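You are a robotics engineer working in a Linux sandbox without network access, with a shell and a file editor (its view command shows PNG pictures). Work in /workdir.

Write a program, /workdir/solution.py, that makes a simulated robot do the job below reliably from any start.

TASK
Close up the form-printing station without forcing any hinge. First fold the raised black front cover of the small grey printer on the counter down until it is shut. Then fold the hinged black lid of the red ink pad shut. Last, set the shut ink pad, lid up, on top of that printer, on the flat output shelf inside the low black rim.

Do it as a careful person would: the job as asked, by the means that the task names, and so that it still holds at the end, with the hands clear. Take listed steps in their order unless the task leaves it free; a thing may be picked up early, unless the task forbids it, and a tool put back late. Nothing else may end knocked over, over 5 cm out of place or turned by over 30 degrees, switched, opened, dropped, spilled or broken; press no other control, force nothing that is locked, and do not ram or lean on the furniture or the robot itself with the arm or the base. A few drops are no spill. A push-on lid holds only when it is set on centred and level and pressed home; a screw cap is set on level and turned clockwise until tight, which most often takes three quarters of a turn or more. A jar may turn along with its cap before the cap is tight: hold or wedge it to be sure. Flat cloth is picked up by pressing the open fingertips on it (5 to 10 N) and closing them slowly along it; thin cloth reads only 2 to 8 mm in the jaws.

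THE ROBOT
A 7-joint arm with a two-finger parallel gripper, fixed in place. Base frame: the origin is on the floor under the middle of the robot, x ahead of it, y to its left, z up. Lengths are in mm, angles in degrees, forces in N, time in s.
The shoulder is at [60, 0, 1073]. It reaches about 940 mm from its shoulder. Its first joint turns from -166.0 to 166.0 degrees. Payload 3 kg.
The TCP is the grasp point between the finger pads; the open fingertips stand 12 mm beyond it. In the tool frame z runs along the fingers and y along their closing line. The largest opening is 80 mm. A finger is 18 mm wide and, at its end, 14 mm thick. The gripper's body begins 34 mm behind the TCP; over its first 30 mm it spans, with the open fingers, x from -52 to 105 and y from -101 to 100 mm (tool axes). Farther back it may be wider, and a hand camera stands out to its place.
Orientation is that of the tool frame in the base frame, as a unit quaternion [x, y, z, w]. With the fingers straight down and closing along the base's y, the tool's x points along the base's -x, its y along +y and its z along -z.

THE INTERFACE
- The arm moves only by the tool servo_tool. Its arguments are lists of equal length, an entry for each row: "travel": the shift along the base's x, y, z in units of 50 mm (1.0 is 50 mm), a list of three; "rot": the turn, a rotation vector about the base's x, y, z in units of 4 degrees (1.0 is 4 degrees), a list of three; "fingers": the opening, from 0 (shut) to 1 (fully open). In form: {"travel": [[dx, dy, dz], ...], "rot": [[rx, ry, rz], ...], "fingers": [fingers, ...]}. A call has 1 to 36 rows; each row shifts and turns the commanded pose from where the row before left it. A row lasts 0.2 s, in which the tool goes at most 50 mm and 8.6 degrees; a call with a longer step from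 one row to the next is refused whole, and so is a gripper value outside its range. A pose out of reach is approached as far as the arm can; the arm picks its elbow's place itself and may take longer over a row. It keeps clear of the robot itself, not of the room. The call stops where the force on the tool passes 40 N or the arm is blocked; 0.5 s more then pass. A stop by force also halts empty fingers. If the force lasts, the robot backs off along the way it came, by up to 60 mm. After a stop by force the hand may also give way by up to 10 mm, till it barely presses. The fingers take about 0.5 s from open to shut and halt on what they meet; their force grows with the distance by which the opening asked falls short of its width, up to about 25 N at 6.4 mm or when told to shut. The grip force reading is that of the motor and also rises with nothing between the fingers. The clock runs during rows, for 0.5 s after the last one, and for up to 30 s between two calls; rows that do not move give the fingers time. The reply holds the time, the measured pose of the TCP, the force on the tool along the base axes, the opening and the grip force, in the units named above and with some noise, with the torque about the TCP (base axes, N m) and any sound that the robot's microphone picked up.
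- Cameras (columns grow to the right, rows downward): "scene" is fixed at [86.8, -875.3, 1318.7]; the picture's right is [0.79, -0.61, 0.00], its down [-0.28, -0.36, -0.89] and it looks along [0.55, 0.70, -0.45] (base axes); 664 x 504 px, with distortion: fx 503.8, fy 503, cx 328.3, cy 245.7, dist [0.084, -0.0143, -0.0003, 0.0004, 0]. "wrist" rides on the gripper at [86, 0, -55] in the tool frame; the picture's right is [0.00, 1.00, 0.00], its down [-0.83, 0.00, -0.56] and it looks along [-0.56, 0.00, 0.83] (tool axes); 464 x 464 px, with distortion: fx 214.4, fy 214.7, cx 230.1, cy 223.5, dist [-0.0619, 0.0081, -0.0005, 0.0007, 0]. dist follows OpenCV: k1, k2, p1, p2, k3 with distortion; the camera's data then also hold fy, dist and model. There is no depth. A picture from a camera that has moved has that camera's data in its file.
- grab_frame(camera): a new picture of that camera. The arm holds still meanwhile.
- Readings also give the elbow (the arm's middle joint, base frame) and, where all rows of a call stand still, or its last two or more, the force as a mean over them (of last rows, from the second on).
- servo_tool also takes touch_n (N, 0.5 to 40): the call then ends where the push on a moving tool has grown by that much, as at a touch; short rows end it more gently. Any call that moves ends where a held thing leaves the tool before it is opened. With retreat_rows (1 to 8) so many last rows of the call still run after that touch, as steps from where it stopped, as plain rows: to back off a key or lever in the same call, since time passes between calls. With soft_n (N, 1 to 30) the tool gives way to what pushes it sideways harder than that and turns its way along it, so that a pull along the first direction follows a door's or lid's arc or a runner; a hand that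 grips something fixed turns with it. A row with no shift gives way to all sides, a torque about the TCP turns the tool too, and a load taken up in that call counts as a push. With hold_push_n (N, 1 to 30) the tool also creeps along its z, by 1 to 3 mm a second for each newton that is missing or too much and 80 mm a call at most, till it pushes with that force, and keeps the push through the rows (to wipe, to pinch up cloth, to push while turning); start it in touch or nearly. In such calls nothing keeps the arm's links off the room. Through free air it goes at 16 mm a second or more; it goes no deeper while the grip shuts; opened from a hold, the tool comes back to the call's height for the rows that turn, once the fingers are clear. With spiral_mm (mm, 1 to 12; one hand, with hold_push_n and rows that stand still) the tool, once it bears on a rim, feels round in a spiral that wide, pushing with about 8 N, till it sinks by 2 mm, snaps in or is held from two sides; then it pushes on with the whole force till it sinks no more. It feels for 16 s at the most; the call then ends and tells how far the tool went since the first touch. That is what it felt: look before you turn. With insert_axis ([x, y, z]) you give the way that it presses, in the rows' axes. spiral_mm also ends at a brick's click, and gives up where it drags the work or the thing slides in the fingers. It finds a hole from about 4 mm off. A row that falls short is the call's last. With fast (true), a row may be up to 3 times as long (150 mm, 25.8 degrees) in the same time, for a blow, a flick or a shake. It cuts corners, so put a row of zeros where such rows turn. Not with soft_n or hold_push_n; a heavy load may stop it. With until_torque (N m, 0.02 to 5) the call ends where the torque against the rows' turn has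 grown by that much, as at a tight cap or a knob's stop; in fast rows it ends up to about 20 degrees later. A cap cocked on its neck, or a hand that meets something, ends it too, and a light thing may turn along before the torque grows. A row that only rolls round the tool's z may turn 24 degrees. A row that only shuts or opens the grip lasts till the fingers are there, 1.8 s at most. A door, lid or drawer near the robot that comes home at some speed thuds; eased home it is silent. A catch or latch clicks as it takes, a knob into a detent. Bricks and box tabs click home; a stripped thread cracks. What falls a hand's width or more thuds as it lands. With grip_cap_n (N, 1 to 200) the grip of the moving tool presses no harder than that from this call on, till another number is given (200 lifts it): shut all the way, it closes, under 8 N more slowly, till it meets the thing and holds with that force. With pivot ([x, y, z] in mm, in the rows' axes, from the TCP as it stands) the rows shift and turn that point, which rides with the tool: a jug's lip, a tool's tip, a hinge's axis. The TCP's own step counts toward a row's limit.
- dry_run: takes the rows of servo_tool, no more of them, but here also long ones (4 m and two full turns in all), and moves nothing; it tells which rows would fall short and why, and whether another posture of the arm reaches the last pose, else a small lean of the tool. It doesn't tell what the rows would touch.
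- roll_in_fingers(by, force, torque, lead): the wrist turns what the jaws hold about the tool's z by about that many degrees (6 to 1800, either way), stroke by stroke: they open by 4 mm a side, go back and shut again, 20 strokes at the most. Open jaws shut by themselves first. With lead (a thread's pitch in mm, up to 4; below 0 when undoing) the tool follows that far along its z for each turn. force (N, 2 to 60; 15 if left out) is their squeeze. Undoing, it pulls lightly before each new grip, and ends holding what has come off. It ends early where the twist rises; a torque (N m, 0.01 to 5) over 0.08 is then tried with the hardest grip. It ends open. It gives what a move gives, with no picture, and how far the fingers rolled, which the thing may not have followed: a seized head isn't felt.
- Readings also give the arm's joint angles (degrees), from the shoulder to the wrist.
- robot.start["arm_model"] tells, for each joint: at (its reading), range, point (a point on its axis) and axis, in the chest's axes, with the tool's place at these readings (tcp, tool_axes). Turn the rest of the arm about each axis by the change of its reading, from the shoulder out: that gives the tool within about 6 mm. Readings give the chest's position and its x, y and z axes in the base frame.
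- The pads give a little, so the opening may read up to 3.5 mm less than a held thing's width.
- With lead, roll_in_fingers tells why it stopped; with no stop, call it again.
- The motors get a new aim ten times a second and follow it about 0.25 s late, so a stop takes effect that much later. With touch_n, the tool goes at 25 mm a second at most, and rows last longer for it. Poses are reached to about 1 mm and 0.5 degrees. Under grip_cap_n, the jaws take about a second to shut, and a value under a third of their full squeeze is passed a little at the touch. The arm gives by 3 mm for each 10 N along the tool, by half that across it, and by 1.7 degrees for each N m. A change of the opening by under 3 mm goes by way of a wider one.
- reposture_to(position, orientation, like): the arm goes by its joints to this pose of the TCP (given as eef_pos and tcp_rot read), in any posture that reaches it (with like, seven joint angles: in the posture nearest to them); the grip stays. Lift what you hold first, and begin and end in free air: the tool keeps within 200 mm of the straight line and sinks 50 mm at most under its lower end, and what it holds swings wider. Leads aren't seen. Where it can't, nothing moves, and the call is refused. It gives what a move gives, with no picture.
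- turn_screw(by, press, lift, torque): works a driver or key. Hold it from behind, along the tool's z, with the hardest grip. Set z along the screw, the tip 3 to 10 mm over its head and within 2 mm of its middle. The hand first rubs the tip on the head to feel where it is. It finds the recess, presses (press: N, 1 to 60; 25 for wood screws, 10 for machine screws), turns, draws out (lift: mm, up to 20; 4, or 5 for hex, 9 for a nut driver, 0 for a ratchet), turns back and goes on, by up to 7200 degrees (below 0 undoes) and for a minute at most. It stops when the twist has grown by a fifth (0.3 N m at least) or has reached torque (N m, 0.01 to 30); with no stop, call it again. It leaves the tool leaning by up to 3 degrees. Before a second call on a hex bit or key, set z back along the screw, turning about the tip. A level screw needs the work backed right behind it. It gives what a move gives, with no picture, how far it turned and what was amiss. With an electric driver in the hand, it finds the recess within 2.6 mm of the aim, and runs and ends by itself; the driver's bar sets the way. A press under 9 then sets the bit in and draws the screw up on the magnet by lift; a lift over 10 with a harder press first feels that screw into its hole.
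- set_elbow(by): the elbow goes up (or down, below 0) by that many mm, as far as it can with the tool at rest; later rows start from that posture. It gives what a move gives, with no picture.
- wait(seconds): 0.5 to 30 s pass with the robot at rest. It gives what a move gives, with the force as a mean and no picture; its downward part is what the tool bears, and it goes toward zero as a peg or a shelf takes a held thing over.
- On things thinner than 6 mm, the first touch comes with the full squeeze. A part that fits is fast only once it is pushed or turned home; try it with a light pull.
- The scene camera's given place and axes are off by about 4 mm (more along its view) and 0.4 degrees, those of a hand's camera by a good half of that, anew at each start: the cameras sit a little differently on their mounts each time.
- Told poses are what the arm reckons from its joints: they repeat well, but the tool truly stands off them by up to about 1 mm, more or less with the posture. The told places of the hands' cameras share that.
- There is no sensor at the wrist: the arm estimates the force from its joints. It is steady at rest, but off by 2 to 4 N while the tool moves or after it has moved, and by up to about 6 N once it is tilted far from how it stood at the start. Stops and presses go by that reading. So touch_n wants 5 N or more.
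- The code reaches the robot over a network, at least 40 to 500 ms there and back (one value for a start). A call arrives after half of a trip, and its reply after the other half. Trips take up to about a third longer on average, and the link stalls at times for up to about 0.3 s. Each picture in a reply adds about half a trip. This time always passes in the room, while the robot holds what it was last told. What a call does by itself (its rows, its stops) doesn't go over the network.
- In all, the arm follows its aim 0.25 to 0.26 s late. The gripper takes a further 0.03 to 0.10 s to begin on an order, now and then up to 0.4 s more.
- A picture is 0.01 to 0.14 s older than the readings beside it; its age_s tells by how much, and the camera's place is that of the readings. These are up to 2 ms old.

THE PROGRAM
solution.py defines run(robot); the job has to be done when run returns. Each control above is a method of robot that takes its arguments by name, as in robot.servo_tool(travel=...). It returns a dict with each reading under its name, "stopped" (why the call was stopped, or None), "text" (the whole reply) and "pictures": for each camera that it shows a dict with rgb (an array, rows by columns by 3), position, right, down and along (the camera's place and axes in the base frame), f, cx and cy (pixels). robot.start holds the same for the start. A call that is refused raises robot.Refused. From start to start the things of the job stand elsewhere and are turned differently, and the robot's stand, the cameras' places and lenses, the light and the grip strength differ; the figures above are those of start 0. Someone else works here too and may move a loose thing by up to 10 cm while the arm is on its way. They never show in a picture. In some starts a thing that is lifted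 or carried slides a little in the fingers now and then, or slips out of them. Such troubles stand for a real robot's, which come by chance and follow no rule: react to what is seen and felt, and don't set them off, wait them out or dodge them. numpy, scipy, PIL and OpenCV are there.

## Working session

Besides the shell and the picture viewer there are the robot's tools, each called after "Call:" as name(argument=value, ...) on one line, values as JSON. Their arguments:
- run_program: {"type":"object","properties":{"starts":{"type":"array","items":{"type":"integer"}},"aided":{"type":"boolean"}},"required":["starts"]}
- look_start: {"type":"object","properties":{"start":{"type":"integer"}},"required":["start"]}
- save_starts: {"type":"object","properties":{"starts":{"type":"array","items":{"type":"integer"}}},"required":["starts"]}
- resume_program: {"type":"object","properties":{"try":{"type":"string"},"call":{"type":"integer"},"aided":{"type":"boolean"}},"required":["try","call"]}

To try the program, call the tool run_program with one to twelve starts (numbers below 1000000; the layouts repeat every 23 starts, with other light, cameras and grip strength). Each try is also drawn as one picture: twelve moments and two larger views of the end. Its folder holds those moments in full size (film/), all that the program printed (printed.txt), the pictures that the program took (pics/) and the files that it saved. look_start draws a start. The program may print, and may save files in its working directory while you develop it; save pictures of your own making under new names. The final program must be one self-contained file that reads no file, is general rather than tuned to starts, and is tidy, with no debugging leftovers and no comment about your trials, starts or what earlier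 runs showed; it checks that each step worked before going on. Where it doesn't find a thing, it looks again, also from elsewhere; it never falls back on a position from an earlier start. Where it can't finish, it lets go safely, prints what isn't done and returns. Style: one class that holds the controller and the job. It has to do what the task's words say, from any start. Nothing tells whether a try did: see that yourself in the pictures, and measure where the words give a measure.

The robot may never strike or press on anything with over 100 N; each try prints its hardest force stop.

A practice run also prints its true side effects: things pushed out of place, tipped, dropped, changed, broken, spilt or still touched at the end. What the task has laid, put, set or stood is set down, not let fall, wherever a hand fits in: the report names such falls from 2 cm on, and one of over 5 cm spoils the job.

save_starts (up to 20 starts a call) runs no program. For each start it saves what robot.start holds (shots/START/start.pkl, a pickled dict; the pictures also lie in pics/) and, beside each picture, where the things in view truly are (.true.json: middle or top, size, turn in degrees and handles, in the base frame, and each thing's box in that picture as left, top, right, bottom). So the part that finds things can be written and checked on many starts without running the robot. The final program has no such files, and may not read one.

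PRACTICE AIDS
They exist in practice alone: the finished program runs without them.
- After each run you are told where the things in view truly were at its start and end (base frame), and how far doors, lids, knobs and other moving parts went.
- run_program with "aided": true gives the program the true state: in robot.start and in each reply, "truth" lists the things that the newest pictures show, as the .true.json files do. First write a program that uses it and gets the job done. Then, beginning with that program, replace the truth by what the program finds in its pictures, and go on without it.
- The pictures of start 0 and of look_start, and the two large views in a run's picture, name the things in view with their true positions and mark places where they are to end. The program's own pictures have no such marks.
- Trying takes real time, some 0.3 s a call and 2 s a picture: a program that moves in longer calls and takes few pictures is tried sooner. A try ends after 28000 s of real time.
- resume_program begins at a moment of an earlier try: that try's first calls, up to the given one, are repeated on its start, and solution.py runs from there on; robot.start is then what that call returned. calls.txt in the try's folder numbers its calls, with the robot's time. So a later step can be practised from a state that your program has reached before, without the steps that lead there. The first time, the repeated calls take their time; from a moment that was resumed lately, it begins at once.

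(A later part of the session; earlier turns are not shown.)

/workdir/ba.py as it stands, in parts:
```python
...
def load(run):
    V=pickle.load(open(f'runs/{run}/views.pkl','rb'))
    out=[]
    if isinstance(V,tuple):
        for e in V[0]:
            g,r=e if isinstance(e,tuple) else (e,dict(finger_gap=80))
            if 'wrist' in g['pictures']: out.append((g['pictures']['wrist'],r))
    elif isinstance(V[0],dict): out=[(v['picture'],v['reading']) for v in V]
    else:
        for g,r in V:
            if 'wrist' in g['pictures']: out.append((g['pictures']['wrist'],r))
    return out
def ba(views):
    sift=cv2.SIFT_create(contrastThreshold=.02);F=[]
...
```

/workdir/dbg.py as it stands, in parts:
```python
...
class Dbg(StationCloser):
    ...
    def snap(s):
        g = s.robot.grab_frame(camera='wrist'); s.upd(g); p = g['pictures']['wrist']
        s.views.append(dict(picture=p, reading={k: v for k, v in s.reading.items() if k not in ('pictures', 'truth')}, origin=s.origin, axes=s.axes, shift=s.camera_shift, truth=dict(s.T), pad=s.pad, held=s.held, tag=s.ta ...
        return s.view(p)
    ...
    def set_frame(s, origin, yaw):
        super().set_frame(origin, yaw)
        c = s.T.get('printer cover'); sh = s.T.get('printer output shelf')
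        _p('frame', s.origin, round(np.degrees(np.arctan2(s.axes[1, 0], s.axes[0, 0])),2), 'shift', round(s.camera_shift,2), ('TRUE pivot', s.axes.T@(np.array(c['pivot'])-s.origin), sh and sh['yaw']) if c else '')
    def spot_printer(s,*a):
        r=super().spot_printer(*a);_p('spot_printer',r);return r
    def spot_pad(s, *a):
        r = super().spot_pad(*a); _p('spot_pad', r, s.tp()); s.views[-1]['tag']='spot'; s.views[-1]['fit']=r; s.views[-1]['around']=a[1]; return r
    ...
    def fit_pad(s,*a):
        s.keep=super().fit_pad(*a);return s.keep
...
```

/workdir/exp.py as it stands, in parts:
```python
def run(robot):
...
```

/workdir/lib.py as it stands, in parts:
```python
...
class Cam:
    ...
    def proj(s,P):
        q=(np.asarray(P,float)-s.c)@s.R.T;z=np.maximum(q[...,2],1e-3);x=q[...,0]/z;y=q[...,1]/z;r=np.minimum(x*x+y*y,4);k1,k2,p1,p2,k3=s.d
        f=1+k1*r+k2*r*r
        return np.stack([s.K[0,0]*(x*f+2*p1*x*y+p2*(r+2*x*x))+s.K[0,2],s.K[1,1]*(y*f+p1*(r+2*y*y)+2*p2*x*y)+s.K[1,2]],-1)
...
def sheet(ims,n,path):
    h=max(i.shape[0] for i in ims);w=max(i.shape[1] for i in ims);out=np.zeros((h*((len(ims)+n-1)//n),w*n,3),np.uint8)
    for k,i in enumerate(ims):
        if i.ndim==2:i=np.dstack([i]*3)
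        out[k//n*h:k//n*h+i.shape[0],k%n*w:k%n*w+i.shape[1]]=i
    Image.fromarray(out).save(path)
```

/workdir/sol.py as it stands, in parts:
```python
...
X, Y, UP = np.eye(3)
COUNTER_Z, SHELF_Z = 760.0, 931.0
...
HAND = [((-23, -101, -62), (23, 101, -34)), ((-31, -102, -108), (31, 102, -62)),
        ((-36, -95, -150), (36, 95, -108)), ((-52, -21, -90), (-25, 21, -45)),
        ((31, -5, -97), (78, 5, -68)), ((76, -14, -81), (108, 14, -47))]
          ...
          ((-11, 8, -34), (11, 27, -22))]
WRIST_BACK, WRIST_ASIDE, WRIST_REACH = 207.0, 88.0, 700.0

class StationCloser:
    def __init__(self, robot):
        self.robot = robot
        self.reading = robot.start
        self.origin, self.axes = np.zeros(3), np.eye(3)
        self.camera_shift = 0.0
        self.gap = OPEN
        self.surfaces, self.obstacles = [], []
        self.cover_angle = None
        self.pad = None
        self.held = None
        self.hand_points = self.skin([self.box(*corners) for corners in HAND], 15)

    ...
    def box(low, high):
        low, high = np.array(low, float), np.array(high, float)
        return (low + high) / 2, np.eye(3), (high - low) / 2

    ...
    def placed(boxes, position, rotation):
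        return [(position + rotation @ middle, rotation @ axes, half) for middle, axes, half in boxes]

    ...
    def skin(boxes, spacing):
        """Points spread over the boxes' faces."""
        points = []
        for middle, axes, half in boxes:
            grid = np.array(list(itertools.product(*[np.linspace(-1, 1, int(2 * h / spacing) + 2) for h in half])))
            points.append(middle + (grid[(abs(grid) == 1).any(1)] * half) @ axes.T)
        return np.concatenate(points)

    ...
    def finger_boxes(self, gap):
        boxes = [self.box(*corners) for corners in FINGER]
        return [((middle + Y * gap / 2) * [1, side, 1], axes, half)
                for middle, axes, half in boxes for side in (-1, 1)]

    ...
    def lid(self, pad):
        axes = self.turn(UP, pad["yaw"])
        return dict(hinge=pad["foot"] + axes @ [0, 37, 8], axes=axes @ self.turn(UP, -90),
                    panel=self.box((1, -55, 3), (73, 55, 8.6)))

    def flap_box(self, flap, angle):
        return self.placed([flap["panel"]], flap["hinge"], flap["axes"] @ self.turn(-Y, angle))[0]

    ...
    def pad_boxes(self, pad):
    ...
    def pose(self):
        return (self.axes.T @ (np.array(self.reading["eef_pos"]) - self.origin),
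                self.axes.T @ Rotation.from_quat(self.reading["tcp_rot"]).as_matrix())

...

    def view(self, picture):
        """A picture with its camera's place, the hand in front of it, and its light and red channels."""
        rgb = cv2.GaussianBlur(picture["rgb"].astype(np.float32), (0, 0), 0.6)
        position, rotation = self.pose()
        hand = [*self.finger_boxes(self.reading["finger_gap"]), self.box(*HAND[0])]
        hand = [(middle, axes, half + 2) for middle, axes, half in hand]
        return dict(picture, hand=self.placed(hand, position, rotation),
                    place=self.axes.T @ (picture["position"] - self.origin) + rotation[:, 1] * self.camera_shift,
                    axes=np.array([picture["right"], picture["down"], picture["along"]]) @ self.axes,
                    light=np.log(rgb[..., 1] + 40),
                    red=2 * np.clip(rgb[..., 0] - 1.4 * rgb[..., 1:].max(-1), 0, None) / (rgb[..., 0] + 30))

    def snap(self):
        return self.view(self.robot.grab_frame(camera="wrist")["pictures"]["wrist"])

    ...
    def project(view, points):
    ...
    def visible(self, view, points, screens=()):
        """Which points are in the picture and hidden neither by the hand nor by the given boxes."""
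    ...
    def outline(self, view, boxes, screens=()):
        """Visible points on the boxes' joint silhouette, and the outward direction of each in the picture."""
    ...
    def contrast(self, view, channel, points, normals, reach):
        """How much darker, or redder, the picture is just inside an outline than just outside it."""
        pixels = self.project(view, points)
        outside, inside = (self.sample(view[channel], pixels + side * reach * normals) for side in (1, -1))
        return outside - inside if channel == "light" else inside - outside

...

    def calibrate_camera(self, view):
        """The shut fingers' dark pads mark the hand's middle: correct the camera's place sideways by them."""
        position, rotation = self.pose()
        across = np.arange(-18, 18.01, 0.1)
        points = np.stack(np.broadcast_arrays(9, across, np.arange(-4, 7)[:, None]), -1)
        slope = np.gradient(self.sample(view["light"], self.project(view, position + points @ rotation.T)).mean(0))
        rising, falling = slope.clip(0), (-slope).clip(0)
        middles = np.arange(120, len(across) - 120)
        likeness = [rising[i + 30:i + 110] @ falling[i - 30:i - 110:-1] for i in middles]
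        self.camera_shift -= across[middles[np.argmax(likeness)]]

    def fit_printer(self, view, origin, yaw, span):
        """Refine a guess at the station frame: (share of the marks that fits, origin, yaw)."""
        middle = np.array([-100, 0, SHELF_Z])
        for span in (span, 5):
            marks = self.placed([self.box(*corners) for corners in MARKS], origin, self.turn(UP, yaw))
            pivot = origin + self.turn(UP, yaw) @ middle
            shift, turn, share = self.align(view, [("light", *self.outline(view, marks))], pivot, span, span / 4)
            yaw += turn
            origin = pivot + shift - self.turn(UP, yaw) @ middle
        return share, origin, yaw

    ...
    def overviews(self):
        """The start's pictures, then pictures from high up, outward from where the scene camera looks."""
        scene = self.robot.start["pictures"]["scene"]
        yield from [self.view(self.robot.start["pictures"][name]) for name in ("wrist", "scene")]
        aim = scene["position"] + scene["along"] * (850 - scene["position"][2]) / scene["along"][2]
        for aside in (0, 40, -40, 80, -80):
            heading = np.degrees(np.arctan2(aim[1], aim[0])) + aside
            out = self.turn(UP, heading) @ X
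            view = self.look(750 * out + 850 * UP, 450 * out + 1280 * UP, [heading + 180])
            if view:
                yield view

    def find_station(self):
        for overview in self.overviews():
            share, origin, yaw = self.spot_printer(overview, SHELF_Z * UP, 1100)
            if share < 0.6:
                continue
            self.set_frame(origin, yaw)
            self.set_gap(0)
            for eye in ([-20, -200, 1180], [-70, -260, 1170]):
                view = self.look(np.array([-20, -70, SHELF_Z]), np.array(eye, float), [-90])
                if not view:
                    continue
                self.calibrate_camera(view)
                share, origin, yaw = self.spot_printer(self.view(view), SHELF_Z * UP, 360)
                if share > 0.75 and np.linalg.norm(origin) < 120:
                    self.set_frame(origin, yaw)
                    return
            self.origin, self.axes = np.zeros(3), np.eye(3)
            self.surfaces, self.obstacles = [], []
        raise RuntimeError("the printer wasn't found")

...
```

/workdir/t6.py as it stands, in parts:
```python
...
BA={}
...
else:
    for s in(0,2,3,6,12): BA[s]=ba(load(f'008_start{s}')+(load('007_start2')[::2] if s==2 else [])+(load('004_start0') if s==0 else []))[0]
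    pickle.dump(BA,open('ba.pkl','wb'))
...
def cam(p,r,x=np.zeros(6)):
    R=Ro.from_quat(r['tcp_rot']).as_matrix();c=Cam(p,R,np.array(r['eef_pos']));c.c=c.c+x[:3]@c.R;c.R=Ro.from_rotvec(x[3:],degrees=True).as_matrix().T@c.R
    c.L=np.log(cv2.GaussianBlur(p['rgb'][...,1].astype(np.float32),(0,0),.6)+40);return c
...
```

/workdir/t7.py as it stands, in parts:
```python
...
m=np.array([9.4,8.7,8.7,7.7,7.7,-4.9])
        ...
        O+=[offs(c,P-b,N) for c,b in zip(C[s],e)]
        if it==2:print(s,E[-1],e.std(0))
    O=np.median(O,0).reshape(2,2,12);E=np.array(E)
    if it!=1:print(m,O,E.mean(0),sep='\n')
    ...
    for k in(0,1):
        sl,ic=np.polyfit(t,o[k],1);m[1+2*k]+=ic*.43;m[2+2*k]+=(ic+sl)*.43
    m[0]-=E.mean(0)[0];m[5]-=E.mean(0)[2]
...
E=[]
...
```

```bash
cd /workdir && export OMP_NUM_THREADS=1 OPENBLAS_NUM_THREADS=1 && sed -i 's/O=np.median(O,0)/O=np.nanmedian(O,0)/; s/sl,ic=np.polyfit(t,o\[k\],1)/sl,ic=np.polyfit(t[2:],o[k][2:],1)/' t7.py && python t7.py 2>/dev/null
```

```text
[ 9.4  8.7  8.7  7.7  7.7 -4.9]
[[[ 0.23 -0.11  0.27  0.3   0.3   0.36  0.46  0.52  0.54  0.53  0.53  0.57]
  [ 0.08  0.06  0.09  0.17  0.07  0.14  0.17  0.09  0.06  0.1   0.07  0.04]]

 [[-0.73 -0.26  0.37  0.32  0.37  0.31  0.33  0.48  0.51  0.48  0.45  0.46]
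  [ 0.44  0.2   0.2   0.2   0.22  0.19  0.19  0.2   0.15  0.12  0.12  0.16]]]
[-0.19 -0.28 -0.02]
0 [ 0.44 -0.31  0.51] [0.77 0.73 0.37]
2 [-0.07  0.    0.4 ] [0.93 0.87 0.25]
3 [-0.54 -0.04 -0.07] [0.86 0.88 0.21]
6 [ 0.7  -0.62  0.4 ] [0.61 0.73 0.23]
12 [ 0.62 -0.44 -1.51] [0.57 0.22 0.29]
[ 9.36  8.94  9.12  7.85  7.81 -4.82]
[[[ 0.29  0.11  0.35  0.34  0.39  0.44  0.46  0.47  0.46  0.43  0.38  0.39]
  [ 0.05  0.01  0.08  0.08  0.06  0.1   0.15  0.02  0.06  0.08  0.08  0.08]]

 [[-0.84 -0.    0.42  0.37  0.38  0.35  0.31  0.4   0.35  0.36  0.31  0.27]
  [ 0.24  0.13  0.17  0.16  0.15  0.15  0.16  0.16  0.17  0.15  0.19  0.19]]]
[ 0.23 -0.28 -0.06]
[ 9.12  9.11  9.28  7.9   7.87 -4.77]
[ 85.53   0.31 -53.62   0.71] [1.84 1.09 2.62 0.04] [ 82.16  -1.82 -59.05   0.59] [ 88.73   1.93 -46.57   0.78]
```

```bash
cd /workdir && export OMP_NUM_THREADS=1 OPENBLAS_NUM_THREADS=1 && cat > t8.py <<'E'
from t6 import *
for s in(0,2):
  for p,r in load(f'008_start{s}'):
    c=cam(p,r);print(s,c.c,p.get('age_s'),r['time'])
E
python t8.py; sed -n 1,12p runs/008_start0/calls.txt | cut -c1-200; python - <<'E'
import pickle
V=pickle.load(open('/workdir/runs/008_start0/views.pkl','rb'));print(V[1]['reading']['text']);print({k:v for k,v in V[1]['picture'].items() if k!='rgb'})
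E
```

```text
0 [ 85.5    1.17 -53.4 ] 0.027 0.0
0 [ 86.48   0.86 -53.8 ] 0.034 3.6
0 [ 86.72  -0.41 -53.8 ] 0.053 6.6
0 [ 86.25  -1.08 -54.15] 0.028 9.8
0 [ 85.12  -0.73 -53.54] 0.055 20.7
0 [ 84.33  -0.3  -54.31] 0.054 23.6
0 [ 84.68   0.05 -53.97] 0.039 26.9
0 [ 85.48   1.3  -54.29] 0.032 30.6
0 [ 86.     1.5  -54.09] 0.056 35.1
2 [ 86.9   -1.11 -52.7 ] 0.051 0.0
2 [ 85.36  -1.17 -52.83] 0.029 5.5
2 [ 84.59  -0.77 -52.94] 0.027 9.2
2 [ 84.84  -0.16 -52.94] 0.027 13.1
2 [ 85.76   1.37 -53.08] 0.053 24.9
2 [ 86.81   0.55 -52.5 ] 0.05 29.3
2 [ 86.62   0.06 -52.47] 0.024 33.6
2 [ 86.13  -0.61 -52.92] 0.052 39.0
2 [ 85.26  -0.52 -52.89] 0.051 42.3
2 [ 85.06  -0.61 -52.84] 0.05 45.4
1 0.1 s grab_frame
2 3.6 s servo_tool
3 3.7 s grab_frame
4 6.6 s servo_tool
5 6.7 s grab_frame
6 9.8 s servo_tool
7 10.0 s grab_frame
8 15.5 s servo_tool
9 20.7 s servo_tool
10 20.9 s grab_frame
11 23.6 s servo_tool
12 23.8 s grab_frame
time: 3.6
eef_pos: [491.5, -488.0, 1017.2]
tcp_rot: [0.381, 0.922, -0.024, 0.06]
contact_force: [-1.7, 0.1, 1.6]
mean force: [-0.76, 0.04, 1.55]
moment: [-0.01, -0.09, 0.09]
finger_gap: 80.0
finger_force: 0.0
joint angles: [-25.6, 18.4, -25.1, 106.0, 10.9, 50.2, -10.6]
elbow: [199.1, -105.0, 1349.1]
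joints allow a turn about the tool's z of: [150.0, -210.0]
chest position: [0.0, -0.1, 1072.9]
chest axes: [[1.0, 0.0, 0.0], [0.0, 1.0, 0.0], [0.0, 0.0, 1.0]]
{'position': array([ 426.4, -422. , 1059.4]), 'right': array([ 7.057e-01,  7.085e-01, -1.000e-04]), 'down': array([ 0.5293, -0.5271,  0.6649]), 'along': array([ 0.4709, -0.4693, -0.7469]), 'f': 214.4, 'cx': 230.1, 'cy': 223.5, 'fy': 214.7, 'dist': array([-0.0619,  0.0081, -0.0005,  0.0007,  0.    ]), 'model': 'radial', 'age_s': 0.034}
```

```bash
cd /workdir && export OMP_NUM_THREADS=1 OPENBLAS_NUM_THREADS=1 && python - <<'E'
s=open('ba.py').read()
s=s.replace("    return out\ndef ba","""    d=pickle.load(open(f"shots/{run.split('start')[1]}/start.pkl",'rb'));R=Ro.from_quat(d['tcp_rot']).as_matrix();m=Cam(d['pictures']['wrist'],R,np.array(d['eef_pos']))
    res=[]
    for p,r in out:
        R=Ro.from_quat(r['tcp_rot']).as_matrix();A=m.R@R.T
        res.append((dict(p,position=r['eef_pos']+R@m.c,right=A[0],down=A[1],along=A[2]),r))
    return res
def ba""")
open('ba.py','w').write(s)
s=open('t6.py').read().replace("+(load('004_start0') if s==0 else [])","");open('t6.py','w').write(s)
s=open('t7.py').read().replace("print(s,E[-1],e.std(0))","print(s,E[-1],e.std(0),BA[s])").replace("m[1+2*k]+=ic*.43;m[2+2*k]+=(ic+sl)*.43","m[1+2*k]+=(ic-.25)*.43;m[2+2*k]+=(ic+sl-.25)*.43");open('t7.py','w').write(s)
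E
rm ba.pkl; python t7.py 2>/dev/null;  python ba.py 008_start0 008_start2 008_start3 008_start6 008_start12
```

```text
[ 9.4  8.7  8.7  7.7  7.7 -4.9]
[[[ 0.15 -0.1   0.26  0.27  0.3   0.38  0.43  0.5   0.51  0.49  0.49  0.52]
  [ 0.07  0.01  0.08  0.13  0.04  0.11  0.13  0.06  0.03  0.12  0.02  0.05]]

 [[-0.8  -0.36  0.31  0.27  0.31  0.27  0.22  0.47  0.42  0.47  0.37  0.42]
  [ 0.31  0.16  0.16  0.19  0.21  0.16  0.19  0.18  0.14  0.13  0.14  0.15]]]
[-0.77 -0.38  1.73]
0 [ 0.15 -0.15  1.18] [0.07 0.04 0.05] [ 0.39  2.96 -2.26  0.01  0.06  0.18]
2 [ 0.3  -0.15  0.07] [0.04 0.05 0.05] [ 2.13  4.98 -5.02 -0.32  0.27  0.14]
3 [-0.35 -0.7  -0.55] [0.08 0.05 0.03] [ 1.01 -1.39  6.45 -0.33 -0.   -0.03]
6 [ 0.   -0.47  2.1 ] [0.06 0.06 0.04] [ 0.9  -0.54 -2.46  0.13 -0.18  0.14]
12 [ 0.4  -0.4  -2.57] [0.05 0.03 0.03] [ 0.95  1.98  0.49 -0.39  0.09  0.11]
[10.1   8.72  8.88  7.63  7.58 -6.66]
[[[ 0.27  0.15  0.37  0.35  0.41  0.39  0.39  0.48  0.47  0.47  0.35  0.4 ]
  [ 0.01 -0.01  0.06  0.09  0.03  0.13  0.17  0.06  0.08  0.16  0.1   0.11]]

 [[-0.81 -0.05  0.42  0.37  0.29  0.3   0.3   0.41  0.35  0.36  0.32  0.34]
  [ 0.22  0.13  0.21  0.17  0.19  0.15  0.17  0.19  0.21  0.19  0.25  0.24]]]
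[ 0.1  -0.38  0.05]
[10.    8.77  8.94  7.56  7.55 -6.7 ]
[ 85.88   0.31 -55.22   0.7 ] [1.82 1.08 2.6  0.04] [ 82.56  -1.82 -60.63   0.58] [ 89.03   1.92 -48.22   0.78]
008_start0 9 [ 0.39  2.96 -2.26  0.01  0.06  0.18] 485 0.8979859138130477 0.2648124933854337 [0.32 0.34 0.64 0.04 0.05 0.06]
008_start2 10 [ 2.49  5.24 -4.5  -0.29  0.23  0.09] 568 2.300189221437705 0.1830396186610598 [0.3  0.34 0.72 0.03 0.04 0.05]
008_start3 11 [ 1.01 -1.39  6.45 -0.33 -0.   -0.03] 771 1.0171508692020765 0.27884487421293547 [0.29 0.34 0.8  0.03 0.03 0.04]
008_start6 9 [ 0.9  -0.54 -2.46  0.13 -0.18  0.14] 378 0.9427999859232643 0.26974780495369544 [0.31 0.38 0.68 0.05 0.05 0.09]
008_start12 7 [ 0.95  1.98  0.49 -0.39  0.09  0.11] 172 1.7190060716620632 0.27758633569345204 [0.4  0.56 0.86 0.08 0.05 0.09]
```

```bash
cd /workdir && export OMP_NUM_THREADS=1 OPENBLAS_NUM_THREADS=1 && python - <<'E'
s=open('sol.py').read()
s=s.replace("        self.camera_shift = 0.0\n","        self.mount = None\n")
a=s.index("    def view(self, picture)");b=s.index("    def snap(self)")
s=s[:a]+'''    def view(self, picture, mounted=True):
        """A picture with its camera's pose, the hand in front of it, and its light and red channels."""
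        rgb = cv2.GaussianBlur(picture["rgb"].astype(np.float32), (0, 0), 0.6)
        position, rotation = self.pose()
        if mounted:
            place, axes = position + rotation @ self.mount[0], self.mount[1] @ rotation.T
        else:
            place = self.axes.T @ (picture["position"] - self.origin)
            axes = np.array([picture["right"], picture["down"], picture["along"]]) @ self.axes
        hand = [*self.finger_boxes(self.reading["finger_gap"]), self.box(*HAND[0])]
        hand = self.placed([(middle, turn, half + 2) for middle, turn, half in hand], position, rotation)
        return dict(picture, place=place, axes=axes, hand=hand, light=np.log(rgb[..., 1] + 40),
                    red=2 * np.clip(rgb[..., 0] - 1.4 * rgb[..., 1:].max(-1), 0, None) / (rgb[..., 0] + 30))

'''+s[b:]
a=s.index("    def calibrate_camera(self");b=s.index("    def fit_printer")
s=s[:a]+'''    def calibrate_camera(self):
        """Find where the wrist camera really sits, by the edges of the open fingers' dark pads."""
        view = self.view(self.robot.start["pictures"]["wrist"], mounted=False)
        position, rotation = self.pose()
        edges = np.concatenate([np.linspace(*ends, 12) for ends in PAD_EDGES]) + Y * self.reading["finger_gap"] / 2
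        points = position + np.concatenate([edges * [1, -1, 1], edges]) @ rotation.T
        outward = np.repeat([[-1, 0], [1, 0]], len(edges), 0)
        moves = np.array(list(itertools.product(np.linspace(-1, 1, 9), repeat=3)))
        best = np.zeros(3)
        for span in (10, 5, 2.5, 1.2, 0.6):
            trials = best + span * moves
            steps = self.contrast(view, "light", points - trials[:, None], outward, max(1, span / 2))
            best = trials[np.tanh(steps / 0.5).sum(1).argmax()]
        self.mount = (view["place"] + best - position) @ rotation, view["axes"] @ rotation

'''+s[b:]
s=s.replace("WRIST_BACK,","# Two edges of a finger's dark pad that the wrist camera sees against the light finger.\nPAD_EDGES = [((9.7, 8.8, 8), (9.7, 8.9, -4.3)), ((7.7, 7.6, -6.4), (-5.3, 7.6, -6.4))]\nWRIST_BACK,",1)
s=s.replace('''        yield from [self.view(self.robot.start["pictures"][name]) for name in ("wrist", "scene")]''','''        yield from [self.view(self.robot.start["pictures"]["wrist"]), self.view(scene, mounted=False)]''')
s=s.replace('''                self.calibrate_camera(view)
                share, origin, yaw = self.spot_printer(self.view(view), SHELF_Z * UP, 360)''','''                share, origin, yaw = self.spot_printer(view, SHELF_Z * UP, 360)''')
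s=s.replace('''    def find_station(self):
''','''    def find_station(self):
        self.calibrate_camera()
''')
open('sol.py','w').write(s)
d=open('dbg.py').read().replace("shift=s.camera_shift, ","").replace("'shift', round(s.camera_shift,2), ","'mount', s.mount[0], ")
open('dbg.py','w').write(d)
E
cat > pv.py <<'E'
from lib import *
import sol,types,sys,glob,itertools,time,os
from sol import UP
np.set_printoptions(legacy='1.25')
def views(run):
    s=run.split('start')[1];f=f'runs/{run}/start.pkl'
    d=pickle.load(open(f if os.path.exists(f) else f'shots/{s}/start.pkl','rb'))
    J=sol.StationCloser(types.SimpleNamespace(start=d));J.calibrate_camera();seen=[]
    for k,v in enumerate(pickle.load(open(f'runs/{run}/views.pkl','rb'))):
        J.reading=v['reading'];J.origin,J.axes=np.zeros(3),np.eye(3);J.set_frame(v['origin'],np.degrees(np.arctan2(v['axes'][1,0],v['axes'][0,0])))
        T=v['truth'];p=T.get('ink pad');tp=None;J.cover_angle=T.get('printer cover',{}).get('now',80)
        if p:
            f=J.axes.T@(np.array(p['centre'])-J.origin);f[2]-=6
            tp=dict(foot=f,yaw=p['yaw']-np.degrees(np.arctan2(J.axes[1,0],J.axes[0,0])),angle=max(0,round(T['ink pad lid']['now'],1)))
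        key=np.r_[J.pose()[0],J.pose()[1].ravel()*100,tp['foot'] if tp else [0]*3,tp['angle'] if tp else 0]
        if any(abs(key-q).max()<4 for q in seen):continue
        seen.append(key)
        yield k,J,J.view(v['picture']),tp,v
def draw(J,view,pads,sc=1.5,crop=None):
    im=cv2.resize(view['rgb'],None,fx=sc,fy=sc,interpolation=cv2.INTER_CUBIC);im=(255*(im/255.)**.7).astype(np.uint8)
    for pad,col in pads:
        if not pad: continue
        B=J.pad_boxes(pad);O=[J.outline(view,B)[0]]
        if pad['angle']>0:O.append(J.outline(view,[(pad['foot']+10.5*UP,B[0][1],sol.FELT_HALF)],B[1:])[0])
        for u,w in (J.project(view,np.concatenate(O))+.5)*sc-.5: cv2.circle(im,(int(round(u)),int(round(w))),1,col,-1)
    if crop:
        u,w=(J.project(view,pads[0][0]['foot']+20*UP)*sc).astype(int).clip(0,int(464*sc));im=np.pad(im,((crop,crop),(crop,crop),(0,0)))[w:w+2*crop,u:u+2*crop].copy()
    return im
def err(f,tp):
    if not f:return 'None'
    return f"{(f['foot']-tp['foot'])[:2]} yaw {(f['yaw']-tp['yaw']+(180 if tp['angle'] else 90))%(360 if tp['angle'] else 180)-(180 if tp['angle'] else 90):.1f} ang {f['angle']:.0f}/{tp['angle']:.0f} share {f['share']:.2f}"
if __name__=='__main__':
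  for run in sys.argv[1:]:
    for k,J,view,tp,v in views(run):
        if not tp or not J.visible(view,tp['foot'][None])[0]:continue
        print(run,k,v['tag'],'cam',view['place']-tp['foot'],'| spot',err(J.spot_pad(view,sol.FREE_COUNTER),tp),'| fit',err(J.fit_pad(view,tp,8),tp))
E
python pv.py 008_start0 008_start2 008_start3 007_start0 > a.txt & python pv.py 008_start6 008_start12 007_start2 007_start12 > b.txt; wait; cat a.txt b.txt
```

```text
008_start0 0  cam [ -93.8 -242.   502.4] | spot [1.3 0.3] yaw -0.1 ang 97/105 share 0.98 | fit [ 0.6 -0. ] yaw -0.1 ang 105/105 share 0.97
008_start0 1  cam [  4.1 -69.  301.3] | spot [ 0.6 -0.9] yaw 0.3 ang 103/105 share 0.86 | fit [ 0.  -1.4] yaw -0.1 ang 105/105 share 0.82
008_start0 2  cam [  6.1 -89.1 281.9] | spot [-0.2 -1. ] yaw -0.2 ang 104/105 share 0.84 | fit [-0.4 -1.1] yaw -0.2 ang 105/105 share 0.83
008_start0 3  cam [ -83.1 -121.4  322.3] | spot [ 1.  -1.3] yaw -0.3 ang 72/105 share 0.84 | fit [ 0.7 -1.2] yaw 0.1 ang 105/105 share 0.89
008_start0 4  cam [  5.   15.8 442.3] | spot [-0.5 -1.6] yaw 0.1 ang 104/105 share 0.90 | fit [-0.7 -1.8] yaw 0.1 ang 105/105 share 0.89
008_start0 5  cam [ 114.8 -123.   298.4] | spot [-0.4 -0.7] yaw 0.2 ang 104/105 share 0.87 | fit [-0.7 -0.6] yaw 0.3 ang 105/105 share 0.88
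008_start0 6  cam [123.2 -43.5 369.5] | spot [-0.  -0.2] yaw -0.2 ang 98/105 share 0.78 | fit [-0.1 -0.6] yaw 0.5 ang 105/105 share 0.79
008_start0 7  cam [  21. -201.  242.] | spot [ 1.6 -0.6] yaw -0.7 ang 97/105 share 0.90 | fit [ 1.  -0.3] yaw 0.6 ang 105/105 share 0.85
008_start0 8  cam [   2.9 -220.1  242.2] | spot [ 2.4 -1.1] yaw -0.6 ang 97/105 share 0.88 | fit [ 1.7 -0.9] yaw 0.4 ang 105/105 share 0.83
008_start2 1  cam [ 19.9 -62.1 305.5] | spot [ 0.3 -1. ] yaw -0.1 ang 103/105 share 0.90 | fit [ 0.  -1.1] yaw 0.0 ang 105/105 share 0.90
008_start2 2  cam [ 22.  -82.5 286.8] | spot [-1.2 -0.6] yaw -0.0 ang 104/105 share 0.85 | fit [-1.4 -0.7] yaw 0.3 ang 105/105 share 0.80
008_start2 3  cam [ -70.3 -115.1  324.5] | spot [-3.1 -0.9] yaw 0.0 ang 104/105 share 0.88 | fit [-3.3 -0.9] yaw 0.0 ang 105/105 share 0.90
008_start2 4  cam [ 21.3  23.8 445.4] | spot [-3.9  1.1] yaw -0.3 ang 104/105 share 0.90 | fit [-4.2  1. ] yaw -0.2 ang 105/105 share 0.89
008_start2 5  cam [140.7 -37.2 375. ] | spot [-0.8  2.8] yaw 0.5 ang 104/105 share 0.90 | fit [-1.2  2.6] yaw 0.6 ang 105/105 share 0.90
008_start2 6  cam [  35.7 -197.3  243.4] | spot [-0.2  0.4] yaw -0.6 ang 104/105 share 0.93 | fit [-0.4  0.7] yaw -0.6 ang 105/105 share 0.92
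008_start2 7  cam [  16.6 -216.3  243.8] | spot [ 0.2 -0.4] yaw -0.9 ang 103/105 share 0.83 | fit [-0.2 -0.2] yaw -0.7 ang 105/105 share 0.84
008_start2 8  cam [-84.8 -92.2 394.8] | spot [ 0.9 -1.5] yaw -0.8 ang 99/105 share 0.92 | fit [ 0.9 -1.5] yaw -0.3 ang 105/105 share 0.89
008_start2 9  cam [-222.9 -113.4  426. ] | spot [ 1.5 -1.6] yaw -0.7 ang 96/105 share 0.73 | fit [ 0.7 -2. ] yaw -0.4 ang 105/105 share 0.68
008_start3 0  cam [-175.5 -331.1  448.1] | spot [-2.9 -5.7] yaw 0.2 ang 81/105 share 0.83 | fit [-3.8 -3.2] yaw 0.4 ang 105/105 share 0.94
008_start3 1  cam [ -9.8 -54.9 294.2] | spot [1.2 0.8] yaw 0.4 ang 104/105 share 0.94 | fit [1.3 1.2] yaw 0.4 ang 105/105 share 0.92
008_start3 2  cam [ -8.9 -74.8 274.5] | spot [0.7 1.6] yaw 0.2 ang 105/105 share 0.84 | fit [0.7 1.6] yaw 0.2 ang 105/105 share 0.84
008_start3 3  cam [ -97.3 -106.4  312.9] | spot [-3.3 -9.9] yaw 1.2 ang 27/105 share 0.56 | fit [-1.5  0.5] yaw 2.2 ang 105/105 share 0.87
008_start3 4  cam [ -9.5  29.9 433.6] | spot [-0.1  3.9] yaw 0.3 ang 99/105 share 0.89 | fit [0.  4.2] yaw 0.2 ang 105/105 share 0.83
008_start3 5  cam [  98.3 -106.3  293.2] | spot [0.5 1.9] yaw -0.8 ang 105/105 share 0.80 | fit [0.5 1.9] yaw -0.8 ang 105/105 share 0.80
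008_start3 6  cam [105.4 -28.6 365. ] | spot [0.6 3.1] yaw 0.8 ang 101/105 share 0.85 | fit [0.5 3.8] yaw -0.2 ang 105/105 share 0.86
008_start3 7  cam [   7.2 -184.8  235.3] | spot [ 0.1 -3. ] yaw -0.5 ang 105/105 share 0.81 | fit [ 0.2 -3. ] yaw -0.5 ang 105/105 share 0.81
008_start3 8  cam [ -11.3 -203.6  236.7] | spot [-0.  -7.9] yaw -179.3 ang 169/105 share 0.39 | fit [-0.4 -3.9] yaw -0.7 ang 105/105 share 0.77
008_start3 9  cam [-110.4  -84.9  384. ] | spot [0.9 1. ] yaw 0.9 ang 105/105 share 0.90 | fit [0.8 1. ] yaw 0.9 ang 105/105 share 0.90
008_start3 10  cam [-251.1 -105.4  414.5] | spot [-2.2 -1.2] yaw 4.2 ang 105/105 share 0.65 | fit [-2.2 -1.2] yaw 4.1 ang 105/105 share 0.64
007_start0 0  cam [-234.7 -119.   421.5] | spot [0.7 0.7] yaw -0.8 ang 97/105 share 0.68 | fit [1.  0.8] yaw -1.4 ang 105/105 share 0.66
007_start0 1 spot cam [  9.3 -71.8 241.6] | spot [-0.4 -1.2] yaw -0.1 ang 103/105 share 0.81 | fit [-0.7 -1.4] yaw -0.1 ang 105/105 share 0.75
007_start0 2 stay cam [ 35.1 -69.1 105. ] | spot [ 2.3 -2. ] yaw -0.9 ang 89/105 share 0.59 | fit [-0.6 -0.4] yaw 0.5 ang 105/105 share 0.51
007_start0 7 spot cam [ 58.7 -29.7 240.6] | spot [-1.  -0.7] yaw 0.4 ang 153/151 share 0.66 | fit [-1.  -0.7] yaw 0.2 ang 151/151 share 0.67
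008_start6 0  cam [ -67.7 -182.7  431.4] | spot [-1.9 -1. ] yaw -0.6 ang 100/105 share 0.83 | fit [-2.1 -0.7] yaw 0.2 ang 105/105 share 0.79
008_start6 1  cam [-30.6 -28.2 298.2] | spot [-1.4  0.3] yaw -1.0 ang 99/105 share 0.83 | fit [-0.7  0.7] yaw -0.3 ang 105/105 share 0.72
008_start6 2  cam [-31.9 -45.7 279.2] | spot [-1.3 -1.3] yaw -0.8 ang 98/105 share 0.70 | fit [-0.5  0.5] yaw 0.7 ang 105/105 share 0.74
008_start6 3  cam [-121.1  -78.5  317. ] | spot [-0.3 -0.7] yaw -0.2 ang 98/105 share 0.77 | fit [ 0.9 -0.3] yaw 0.6 ang 105/105 share 0.81
008_start6 4  cam [-31.7  62.6 438. ] | spot [-0.1 -0.8] yaw 0.7 ang 97/105 share 0.85 | fit [-0.4 -1. ] yaw 0.1 ang 105/105 share 0.71
008_start6 5  cam [ 76.4 -74.2 297.5] | spot [ 8.3 -8.5] yaw -179.6 ang 18/105 share 0.67 | fit [-1.  -3.1] yaw 1.4 ang 105/105 share 0.57
008_start6 6  cam [ 88.5   3.9 367.8] | spot [-1.5 -0.9] yaw -1.0 ang 99/105 share 0.75 | fit [-2.  -0.4] yaw -0.5 ang 105/105 share 0.74
008_start6 7  cam [ -12.6 -156.4  239.3] | spot [-1.2  1.6] yaw 0.4 ang 105/105 share 0.86 | fit [-1.3  1.6] yaw 0.4 ang 105/105 share 0.86
008_start6 8  cam [ -33.2 -176.5  238. ] | spot [-0.8  1.3] yaw 0.1 ang 104/105 share 0.81 | fit [-1.   1.4] yaw 0.3 ang 105/105 share 0.82
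008_start12 0  cam [ 274.3 -351.9  496.3] | spot [ 4.  -3.2] yaw -1.0 ang 95/105 share 0.98 | fit [ 3.4 -4.4] yaw 0.4 ang 105/105 share 0.96
008_start12 1  cam [ -0.2 -52.5 303.3] | spot [ 1.8 -0.9] yaw -0.1 ang 102/105 share 0.83 | fit [ 1.8 -1.5] yaw -0.1 ang 105/105 share 0.81
008_start12 2  cam [  3.6 -74.8 283.3] | spot [ 1.1 -1.3] yaw -0.2 ang 96/105 share 0.87 | fit [ 0.9 -2.2] yaw -0.3 ang 105/105 share 0.83
008_start12 3  cam [ -87.6 -107.7  319.4] | spot [-1.7 -0.7] yaw 0.4 ang 98/105 share 0.87 | fit [-1.6 -0.7] yaw -0.4 ang 105/105 share 0.84
008_start12 4  cam [117.1 -29.4 370.8] | spot [1.7 1.5] yaw 0.1 ang 104/105 share 0.91 | fit [1.7 1.2] yaw 0.3 ang 105/105 share 0.91
008_start12 5  cam [  16.4 -185.9  242.5] | spot [1.7 0.8] yaw -0.3 ang 96/105 share 1.00 | fit [1.7 0.4] yaw -0.1 ang 105/105 share 0.94
008_start12 6  cam [  -2.7 -206.2  242.6] | spot [ 1.7 -0.6] yaw -0.0 ang 94/105 share 1.00 | fit [ 1.7 -0.6] yaw -0.4 ang 105/105 share 0.91
007_start2 0  cam [-214.5 -117.7  424.9] | spot [ 2.2 -1.2] yaw -0.7 ang 96/105 share 0.74 | fit [ 1.5 -1.6] yaw -0.1 ang 105/105 share 0.69
007_start2 1  cam [-265.3 -179.2  416. ] | spot [ 2.8 -1. ] yaw -1.5 ang 94/105 share 0.73 | fit [ 1.9 -1.6] yaw 0.2 ang 105/105 share 0.73
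007_start2 2 spot cam [ 27.8 -68.9 245. ] | spot [-2.6  0.3] yaw 0.1 ang 105/105 share 0.83 | fit [-2.6  0.3] yaw 0.1 ang 105/105 share 0.84
007_start2 3 stay cam [ 50.5 -80.9 130. ] | spot [-1.7 -0.4] yaw -0.0 ang 104/105 share 0.66 | fit [-2.  -0.5] yaw 0.2 ang 105/105 share 0.69
007_start2 5 spot cam [ -24.8 -132.5  215.7] | spot [-1.   0.3] yaw -0.2 ang 95/105 share 0.81 | fit [-1.3  0.3] yaw -0.0 ang 105/105 share 0.82
007_start2 6 spot cam [  97.5 -121.7  214.8] | spot [-2.4 -0.9] yaw 0.4 ang 105/105 share 0.77 | fit [-2.5 -0.9] yaw 0.4 ang 105/105 share 0.77
007_start2 7 spot cam [ 27.3 -91.6 335.1] | spot [-1.9 -1.1] yaw 0.0 ang 104/105 share 0.92 | fit [-2.  -1.1] yaw 0.0 ang 105/105 share 0.94
007_start2 11 stay cam [ 38.1 -87.4 134.8] | spot [-2.2 -0.3] yaw -0.3 ang 105/105 share 0.73 | fit [-2.2 -0.3] yaw -0.3 ang 105/105 share 0.73
007_start2 14 stay cam [ 60.5  15.5 172.8] | spot [-2.1  0.3] yaw -0.4 ang 105/105 share 0.82 | fit [-2.1  0.3] yaw -0.4 ang 105/105 share 0.80
007_start2 15 spot cam [ 22.2 -70.3 244.3] | spot [-1.3  1.4] yaw -0.2 ang 104/105 share 0.96 | fit [-1.7  1.4] yaw -0.3 ang 105/105 share 0.91
007_start2 16 stay cam [ 97.7 -83.3 133.6] | spot [-2.3 -0.4] yaw -0.2 ang 105/105 share 0.66 | fit [-2.4 -0.4] yaw -0.2 ang 105/105 share 0.66
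007_start2 17 spot cam [ 25.7 -68.7 243.7] | spot [  -3.4 -112.7] yaw 67.2 ang 0/0 share 0.59 | fit [-0.6  1.1] yaw -0.4 ang 0/0 share 1.00
007_start2 18 spot cam [ -25.9 -134.4  212.6] | spot [-0.8  1.4] yaw -0.8 ang 0/0 share 1.00 | fit [-0.9  1.4] yaw -0.7 ang 0/0 share 1.00
007_start2 19 stay cam [ 60.6  40.  137.7] | spot [-3.4  0.1] yaw -0.1 ang 0/0 share 0.81 | fit [-3.4  0.1] yaw -0.1 ang 0/0 share 0.81
007_start2 20 spot cam [ 23.8 -44.2 244.5] | spot [ -5.5 -88.8] yaw 68.3 ang 0/0 share 0.54 | fit [0.1 1.3] yaw 0.4 ang 0/0 share 0.78
007_start2 21 spot cam [ -27.7 -110.9  212.4] | spot [-0.6  1.2] yaw 0.3 ang 0/0 share 0.94 | fit [-0.6  1.2] yaw 0.3 ang 0/0 share 0.94
007_start2 22 stay cam [  4.4   2.  149. ] | spot [-112.9   30.3] yaw -21.7 ang 0/0 share 0.44 | fit [-0.4  0.4] yaw 0.6 ang 0/0 share 0.82
007_start2 23 spot cam [ 27.7 -44.3 243.9] | spot [ -48.9 -107.1] yaw -21.6 ang 0/0 share 0.56 | fit [-1.1  0.7] yaw 0.7 ang 0/0 share 0.87
007_start2 24 spot cam [ -23.  -108.5  215.4] | spot [-1.1  0.2] yaw 0.5 ang 0/0 share 0.94 | fit [-1.1  0.2] yaw 0.5 ang 0/0 share 0.94
007_start2 25 spot cam [ 99.2 -98.4 214.3] | spot [-1.   1.3] yaw 0.6 ang 0/0 share 0.91 | fit [-1.   1.3] yaw 0.6 ang 0/0 share 0.91
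007_start12 0  cam [-227.2 -115.6  422.8] | spot [ 0.3 -1.6] yaw 0.8 ang 99/105 share 0.70 | fit [ 1.1 -1.6] yaw -0.4 ang 105/105 share 0.66
007_start12 1 spot cam [  1.6 -62.4 239.9] | spot [1.1 0.7] yaw -0.1 ang 103/105 share 0.96 | fit [1.1 0.6] yaw -0.2 ang 105/105 share 0.94
007_start12 2 stay cam [-24.9 -53.9 108.7] | spot [ 0.6 17.4] yaw 0.1 ang 75/105 share 0.42 | fit [ 1.  -3.2] yaw -0.3 ang 105/105 share 0.78
007_start12 5 spot cam [  6.1 -60.3 243. ] | spot [-0.6 -0.7] yaw -0.0 ang 103/105 share 0.94 | fit [-0.6 -0.8] yaw 0.1 ang 105/105 share 0.90
007_start12 6 stay cam [ -4.4 -45.8 106.4] | spot [-0.2 19.2] yaw 9.7 ang 129/105 share 0.36 | fit [ 1.2 -1.3] yaw -0.7 ang 105/105 share 0.72
```

```bash
cd /workdir && export OMP_NUM_THREADS=1 OPENBLAS_NUM_THREADS=1 && cat > t9.py <<'E'
from pv import *
W={'008_start0':(1,3,7),'008_start12':(2,6),'008_start6':(1,5),'008_start3':(3,8),'007_start0':(2,7),'007_start12':(2,6),'007_start2':(5,17,22)}
ims=[]
for run,ks in W.items():
    for k,J,view,tp,v in views(run):
        if k in ks:
            d=np.linalg.norm(view['place']-tp['foot']);sc=d/75
            im=draw(J,view,[(tp,(0,255,0))],sc,200);cv2.putText(im,f'{run} {k}',(5,15),0,.5,(255,255,0));ims.append(im)
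sheet(ims,4,'v/a.png')
E
python t9.py
```

```text
(no output)
```

View /workdir/v/a.png

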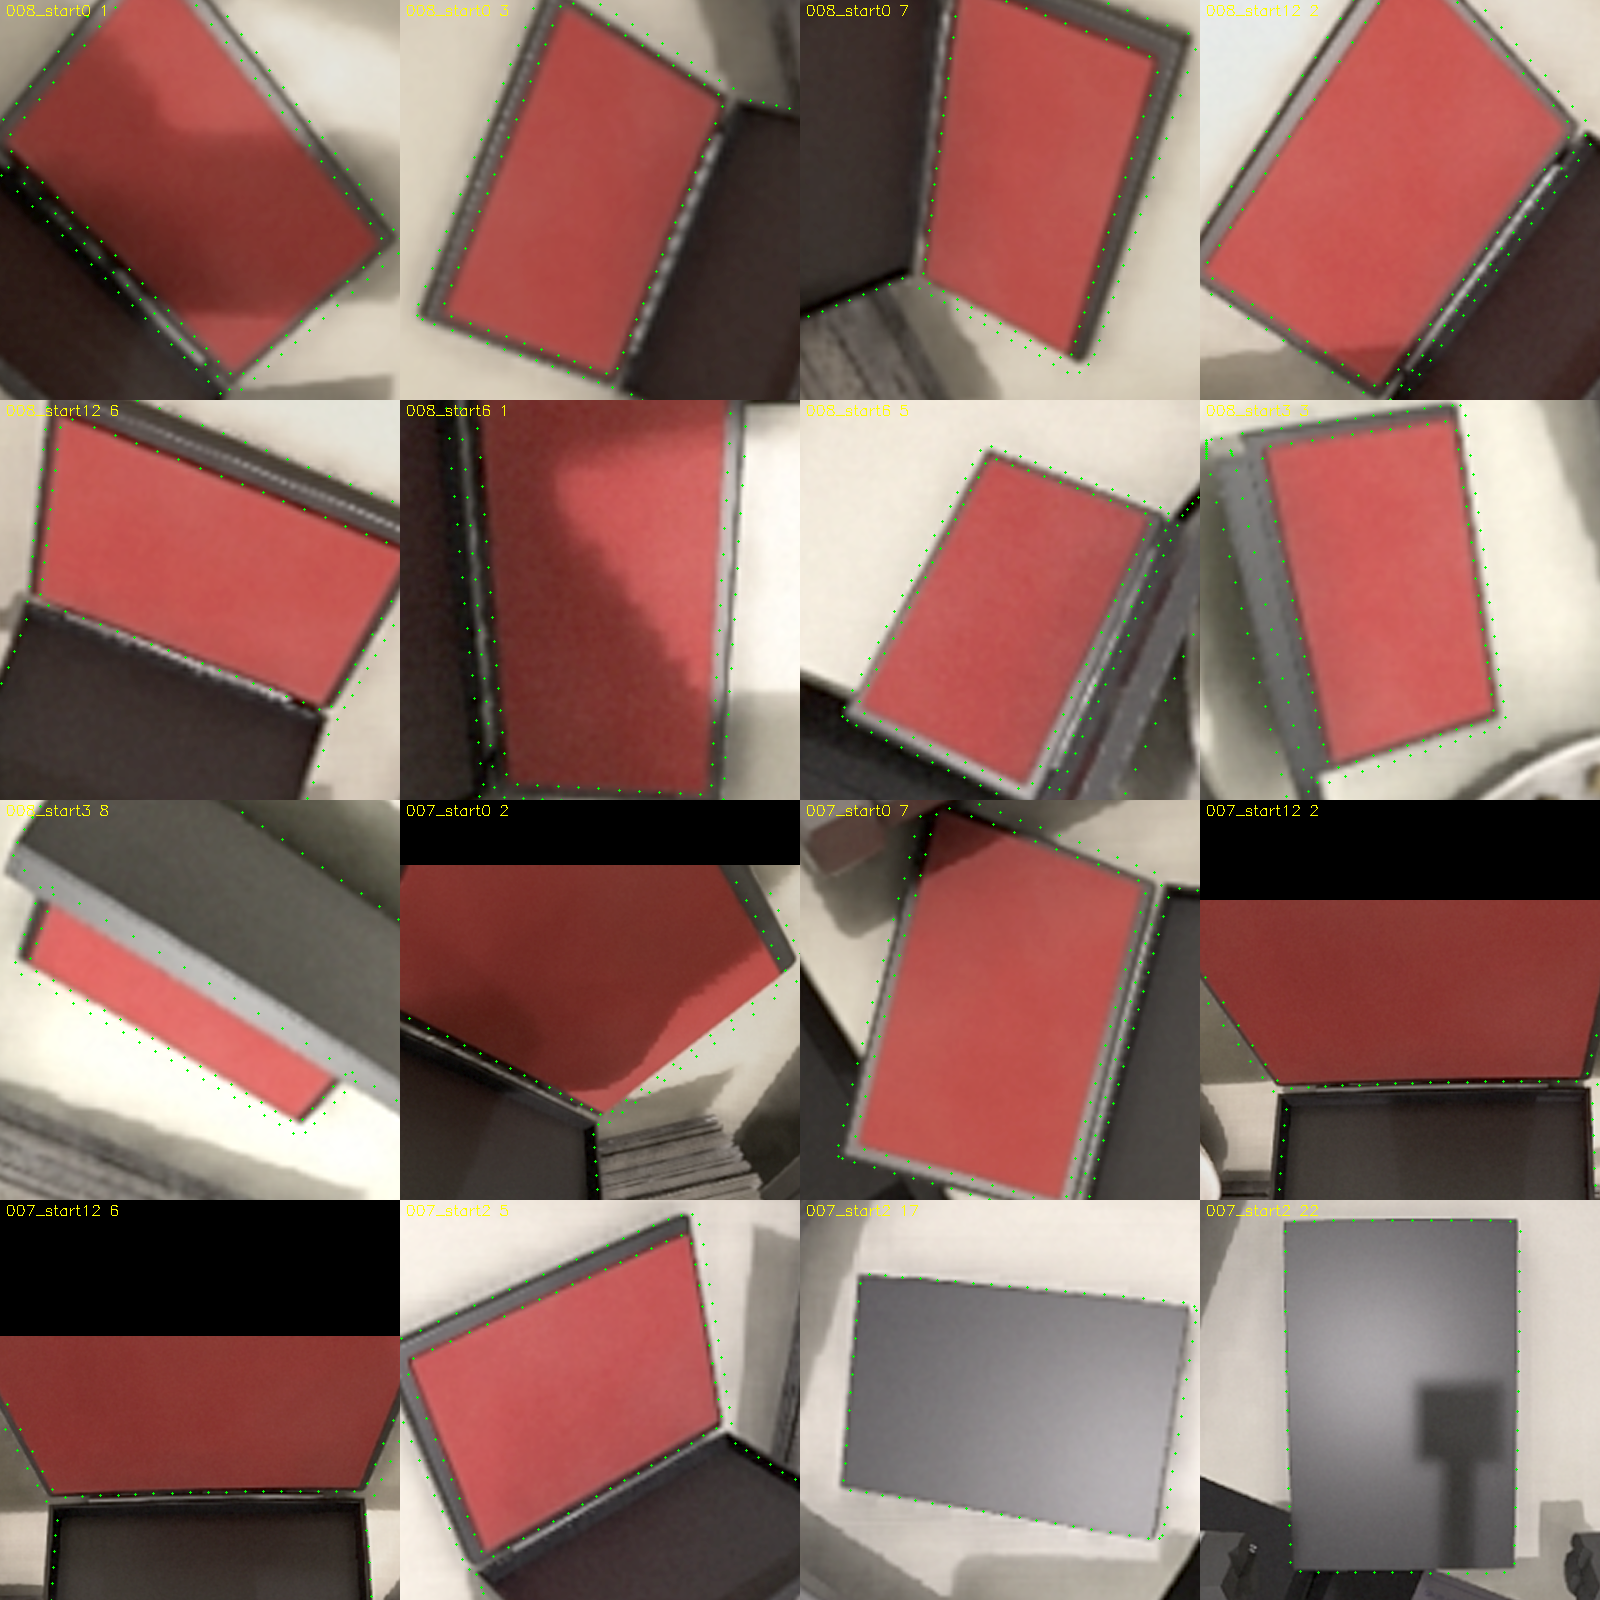

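```bash
cd /workdir && export OMP_NUM_THREADS=1 OPENBLAS_NUM_THREADS=1 && cat > t10.py <<'E'
from pv import *
V=pickle.load(open('runs/007_start2/views.pkl','rb'))
for k in(2,18): print(V[k]['truth']['ink pad lid'],V[k]['truth']['ink pad'],sep='\n')
W={'008_start0':(1,7),'008_start12':(2,6),'008_start6':(5,),'008_start3':(3,8),'007_start0':(2,),'007_start12':(2,),'007_start2':(3,5,14)}
ims=[]
for run,ks in W.items():
    for k,J,view,tp,v in views(run):
        if k in ks:
            d=np.linalg.norm(view['place']-tp['foot']);sc=d/75 if d>200 else 1.6
            t2=dict(tp);im=cv2.resize(view['rgb'],None,fx=sc,fy=sc,interpolation=cv2.INTER_CUBIC);im=(255*(im/255.)**.55).astype(np.uint8)
            from t3 import draw as dr
            c=Cam(view);c.c=view['place'];c.R=view['axes'];l=J.lid(tp);l['panel']=J.box((0,-55,0),(73,55,8.6));b=J.flap_box(l,tp['angle'])
            for u,w in (c.proj(J.skin([b],500))+.5)*sc-.5: cv2.circle(im,(int(round(u)),int(round(w))),2,(0,255,0),-1)
            u,w=(c.proj(b[0])*sc).astype(int);cr=250;im=np.pad(im,((cr,cr),(cr,cr),(0,0)))[w:w+2*cr,u:u+2*cr].copy()
            cv2.putText(im,f'{run} {k}',(5,15),0,.5,(255,255,0));ims.append(im)
sheet(ims,4,'v/a.png')
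E
python t10.py
```

```text
{'name': 'ink pad lid', 'centre': [125.0, -733.0, 802.0], 'handles': [[118.0, -736.0, 837.0]], 'moves': 'turns', 'axis': [0.38, -0.92, 0.0], 'pivot': [139.0, -727.0, 768.0], 'now': 105.1, 'shut_open': [0.0, 178.0]}
{'name': 'ink pad', 'centre': [173.0, -713.0, 766.0], 'size': [110.0, 72.0, 11.0], 'yaw': 113.0, 'tilt': 0, 'foot_top_z': [760.0, 771.0]}
{'name': 'ink pad lid', 'centre': [176.0, -712.0, 774.0], 'handles': [[210.0, -698.0, 772.0]], 'moves': 'turns', 'axis': [0.38, -0.92, 0.0], 'pivot': [143.0, -726.0, 768.0], 'now': -0.0, 'shut_open': [0.0, 178.0]}
{'name': 'ink pad', 'centre': [176.0, -712.0, 766.0], 'size': [110.0, 72.0, 11.0], 'yaw': 113.0, 'tilt': 0, 'foot_top_z': [760.0, 771.0]}
```

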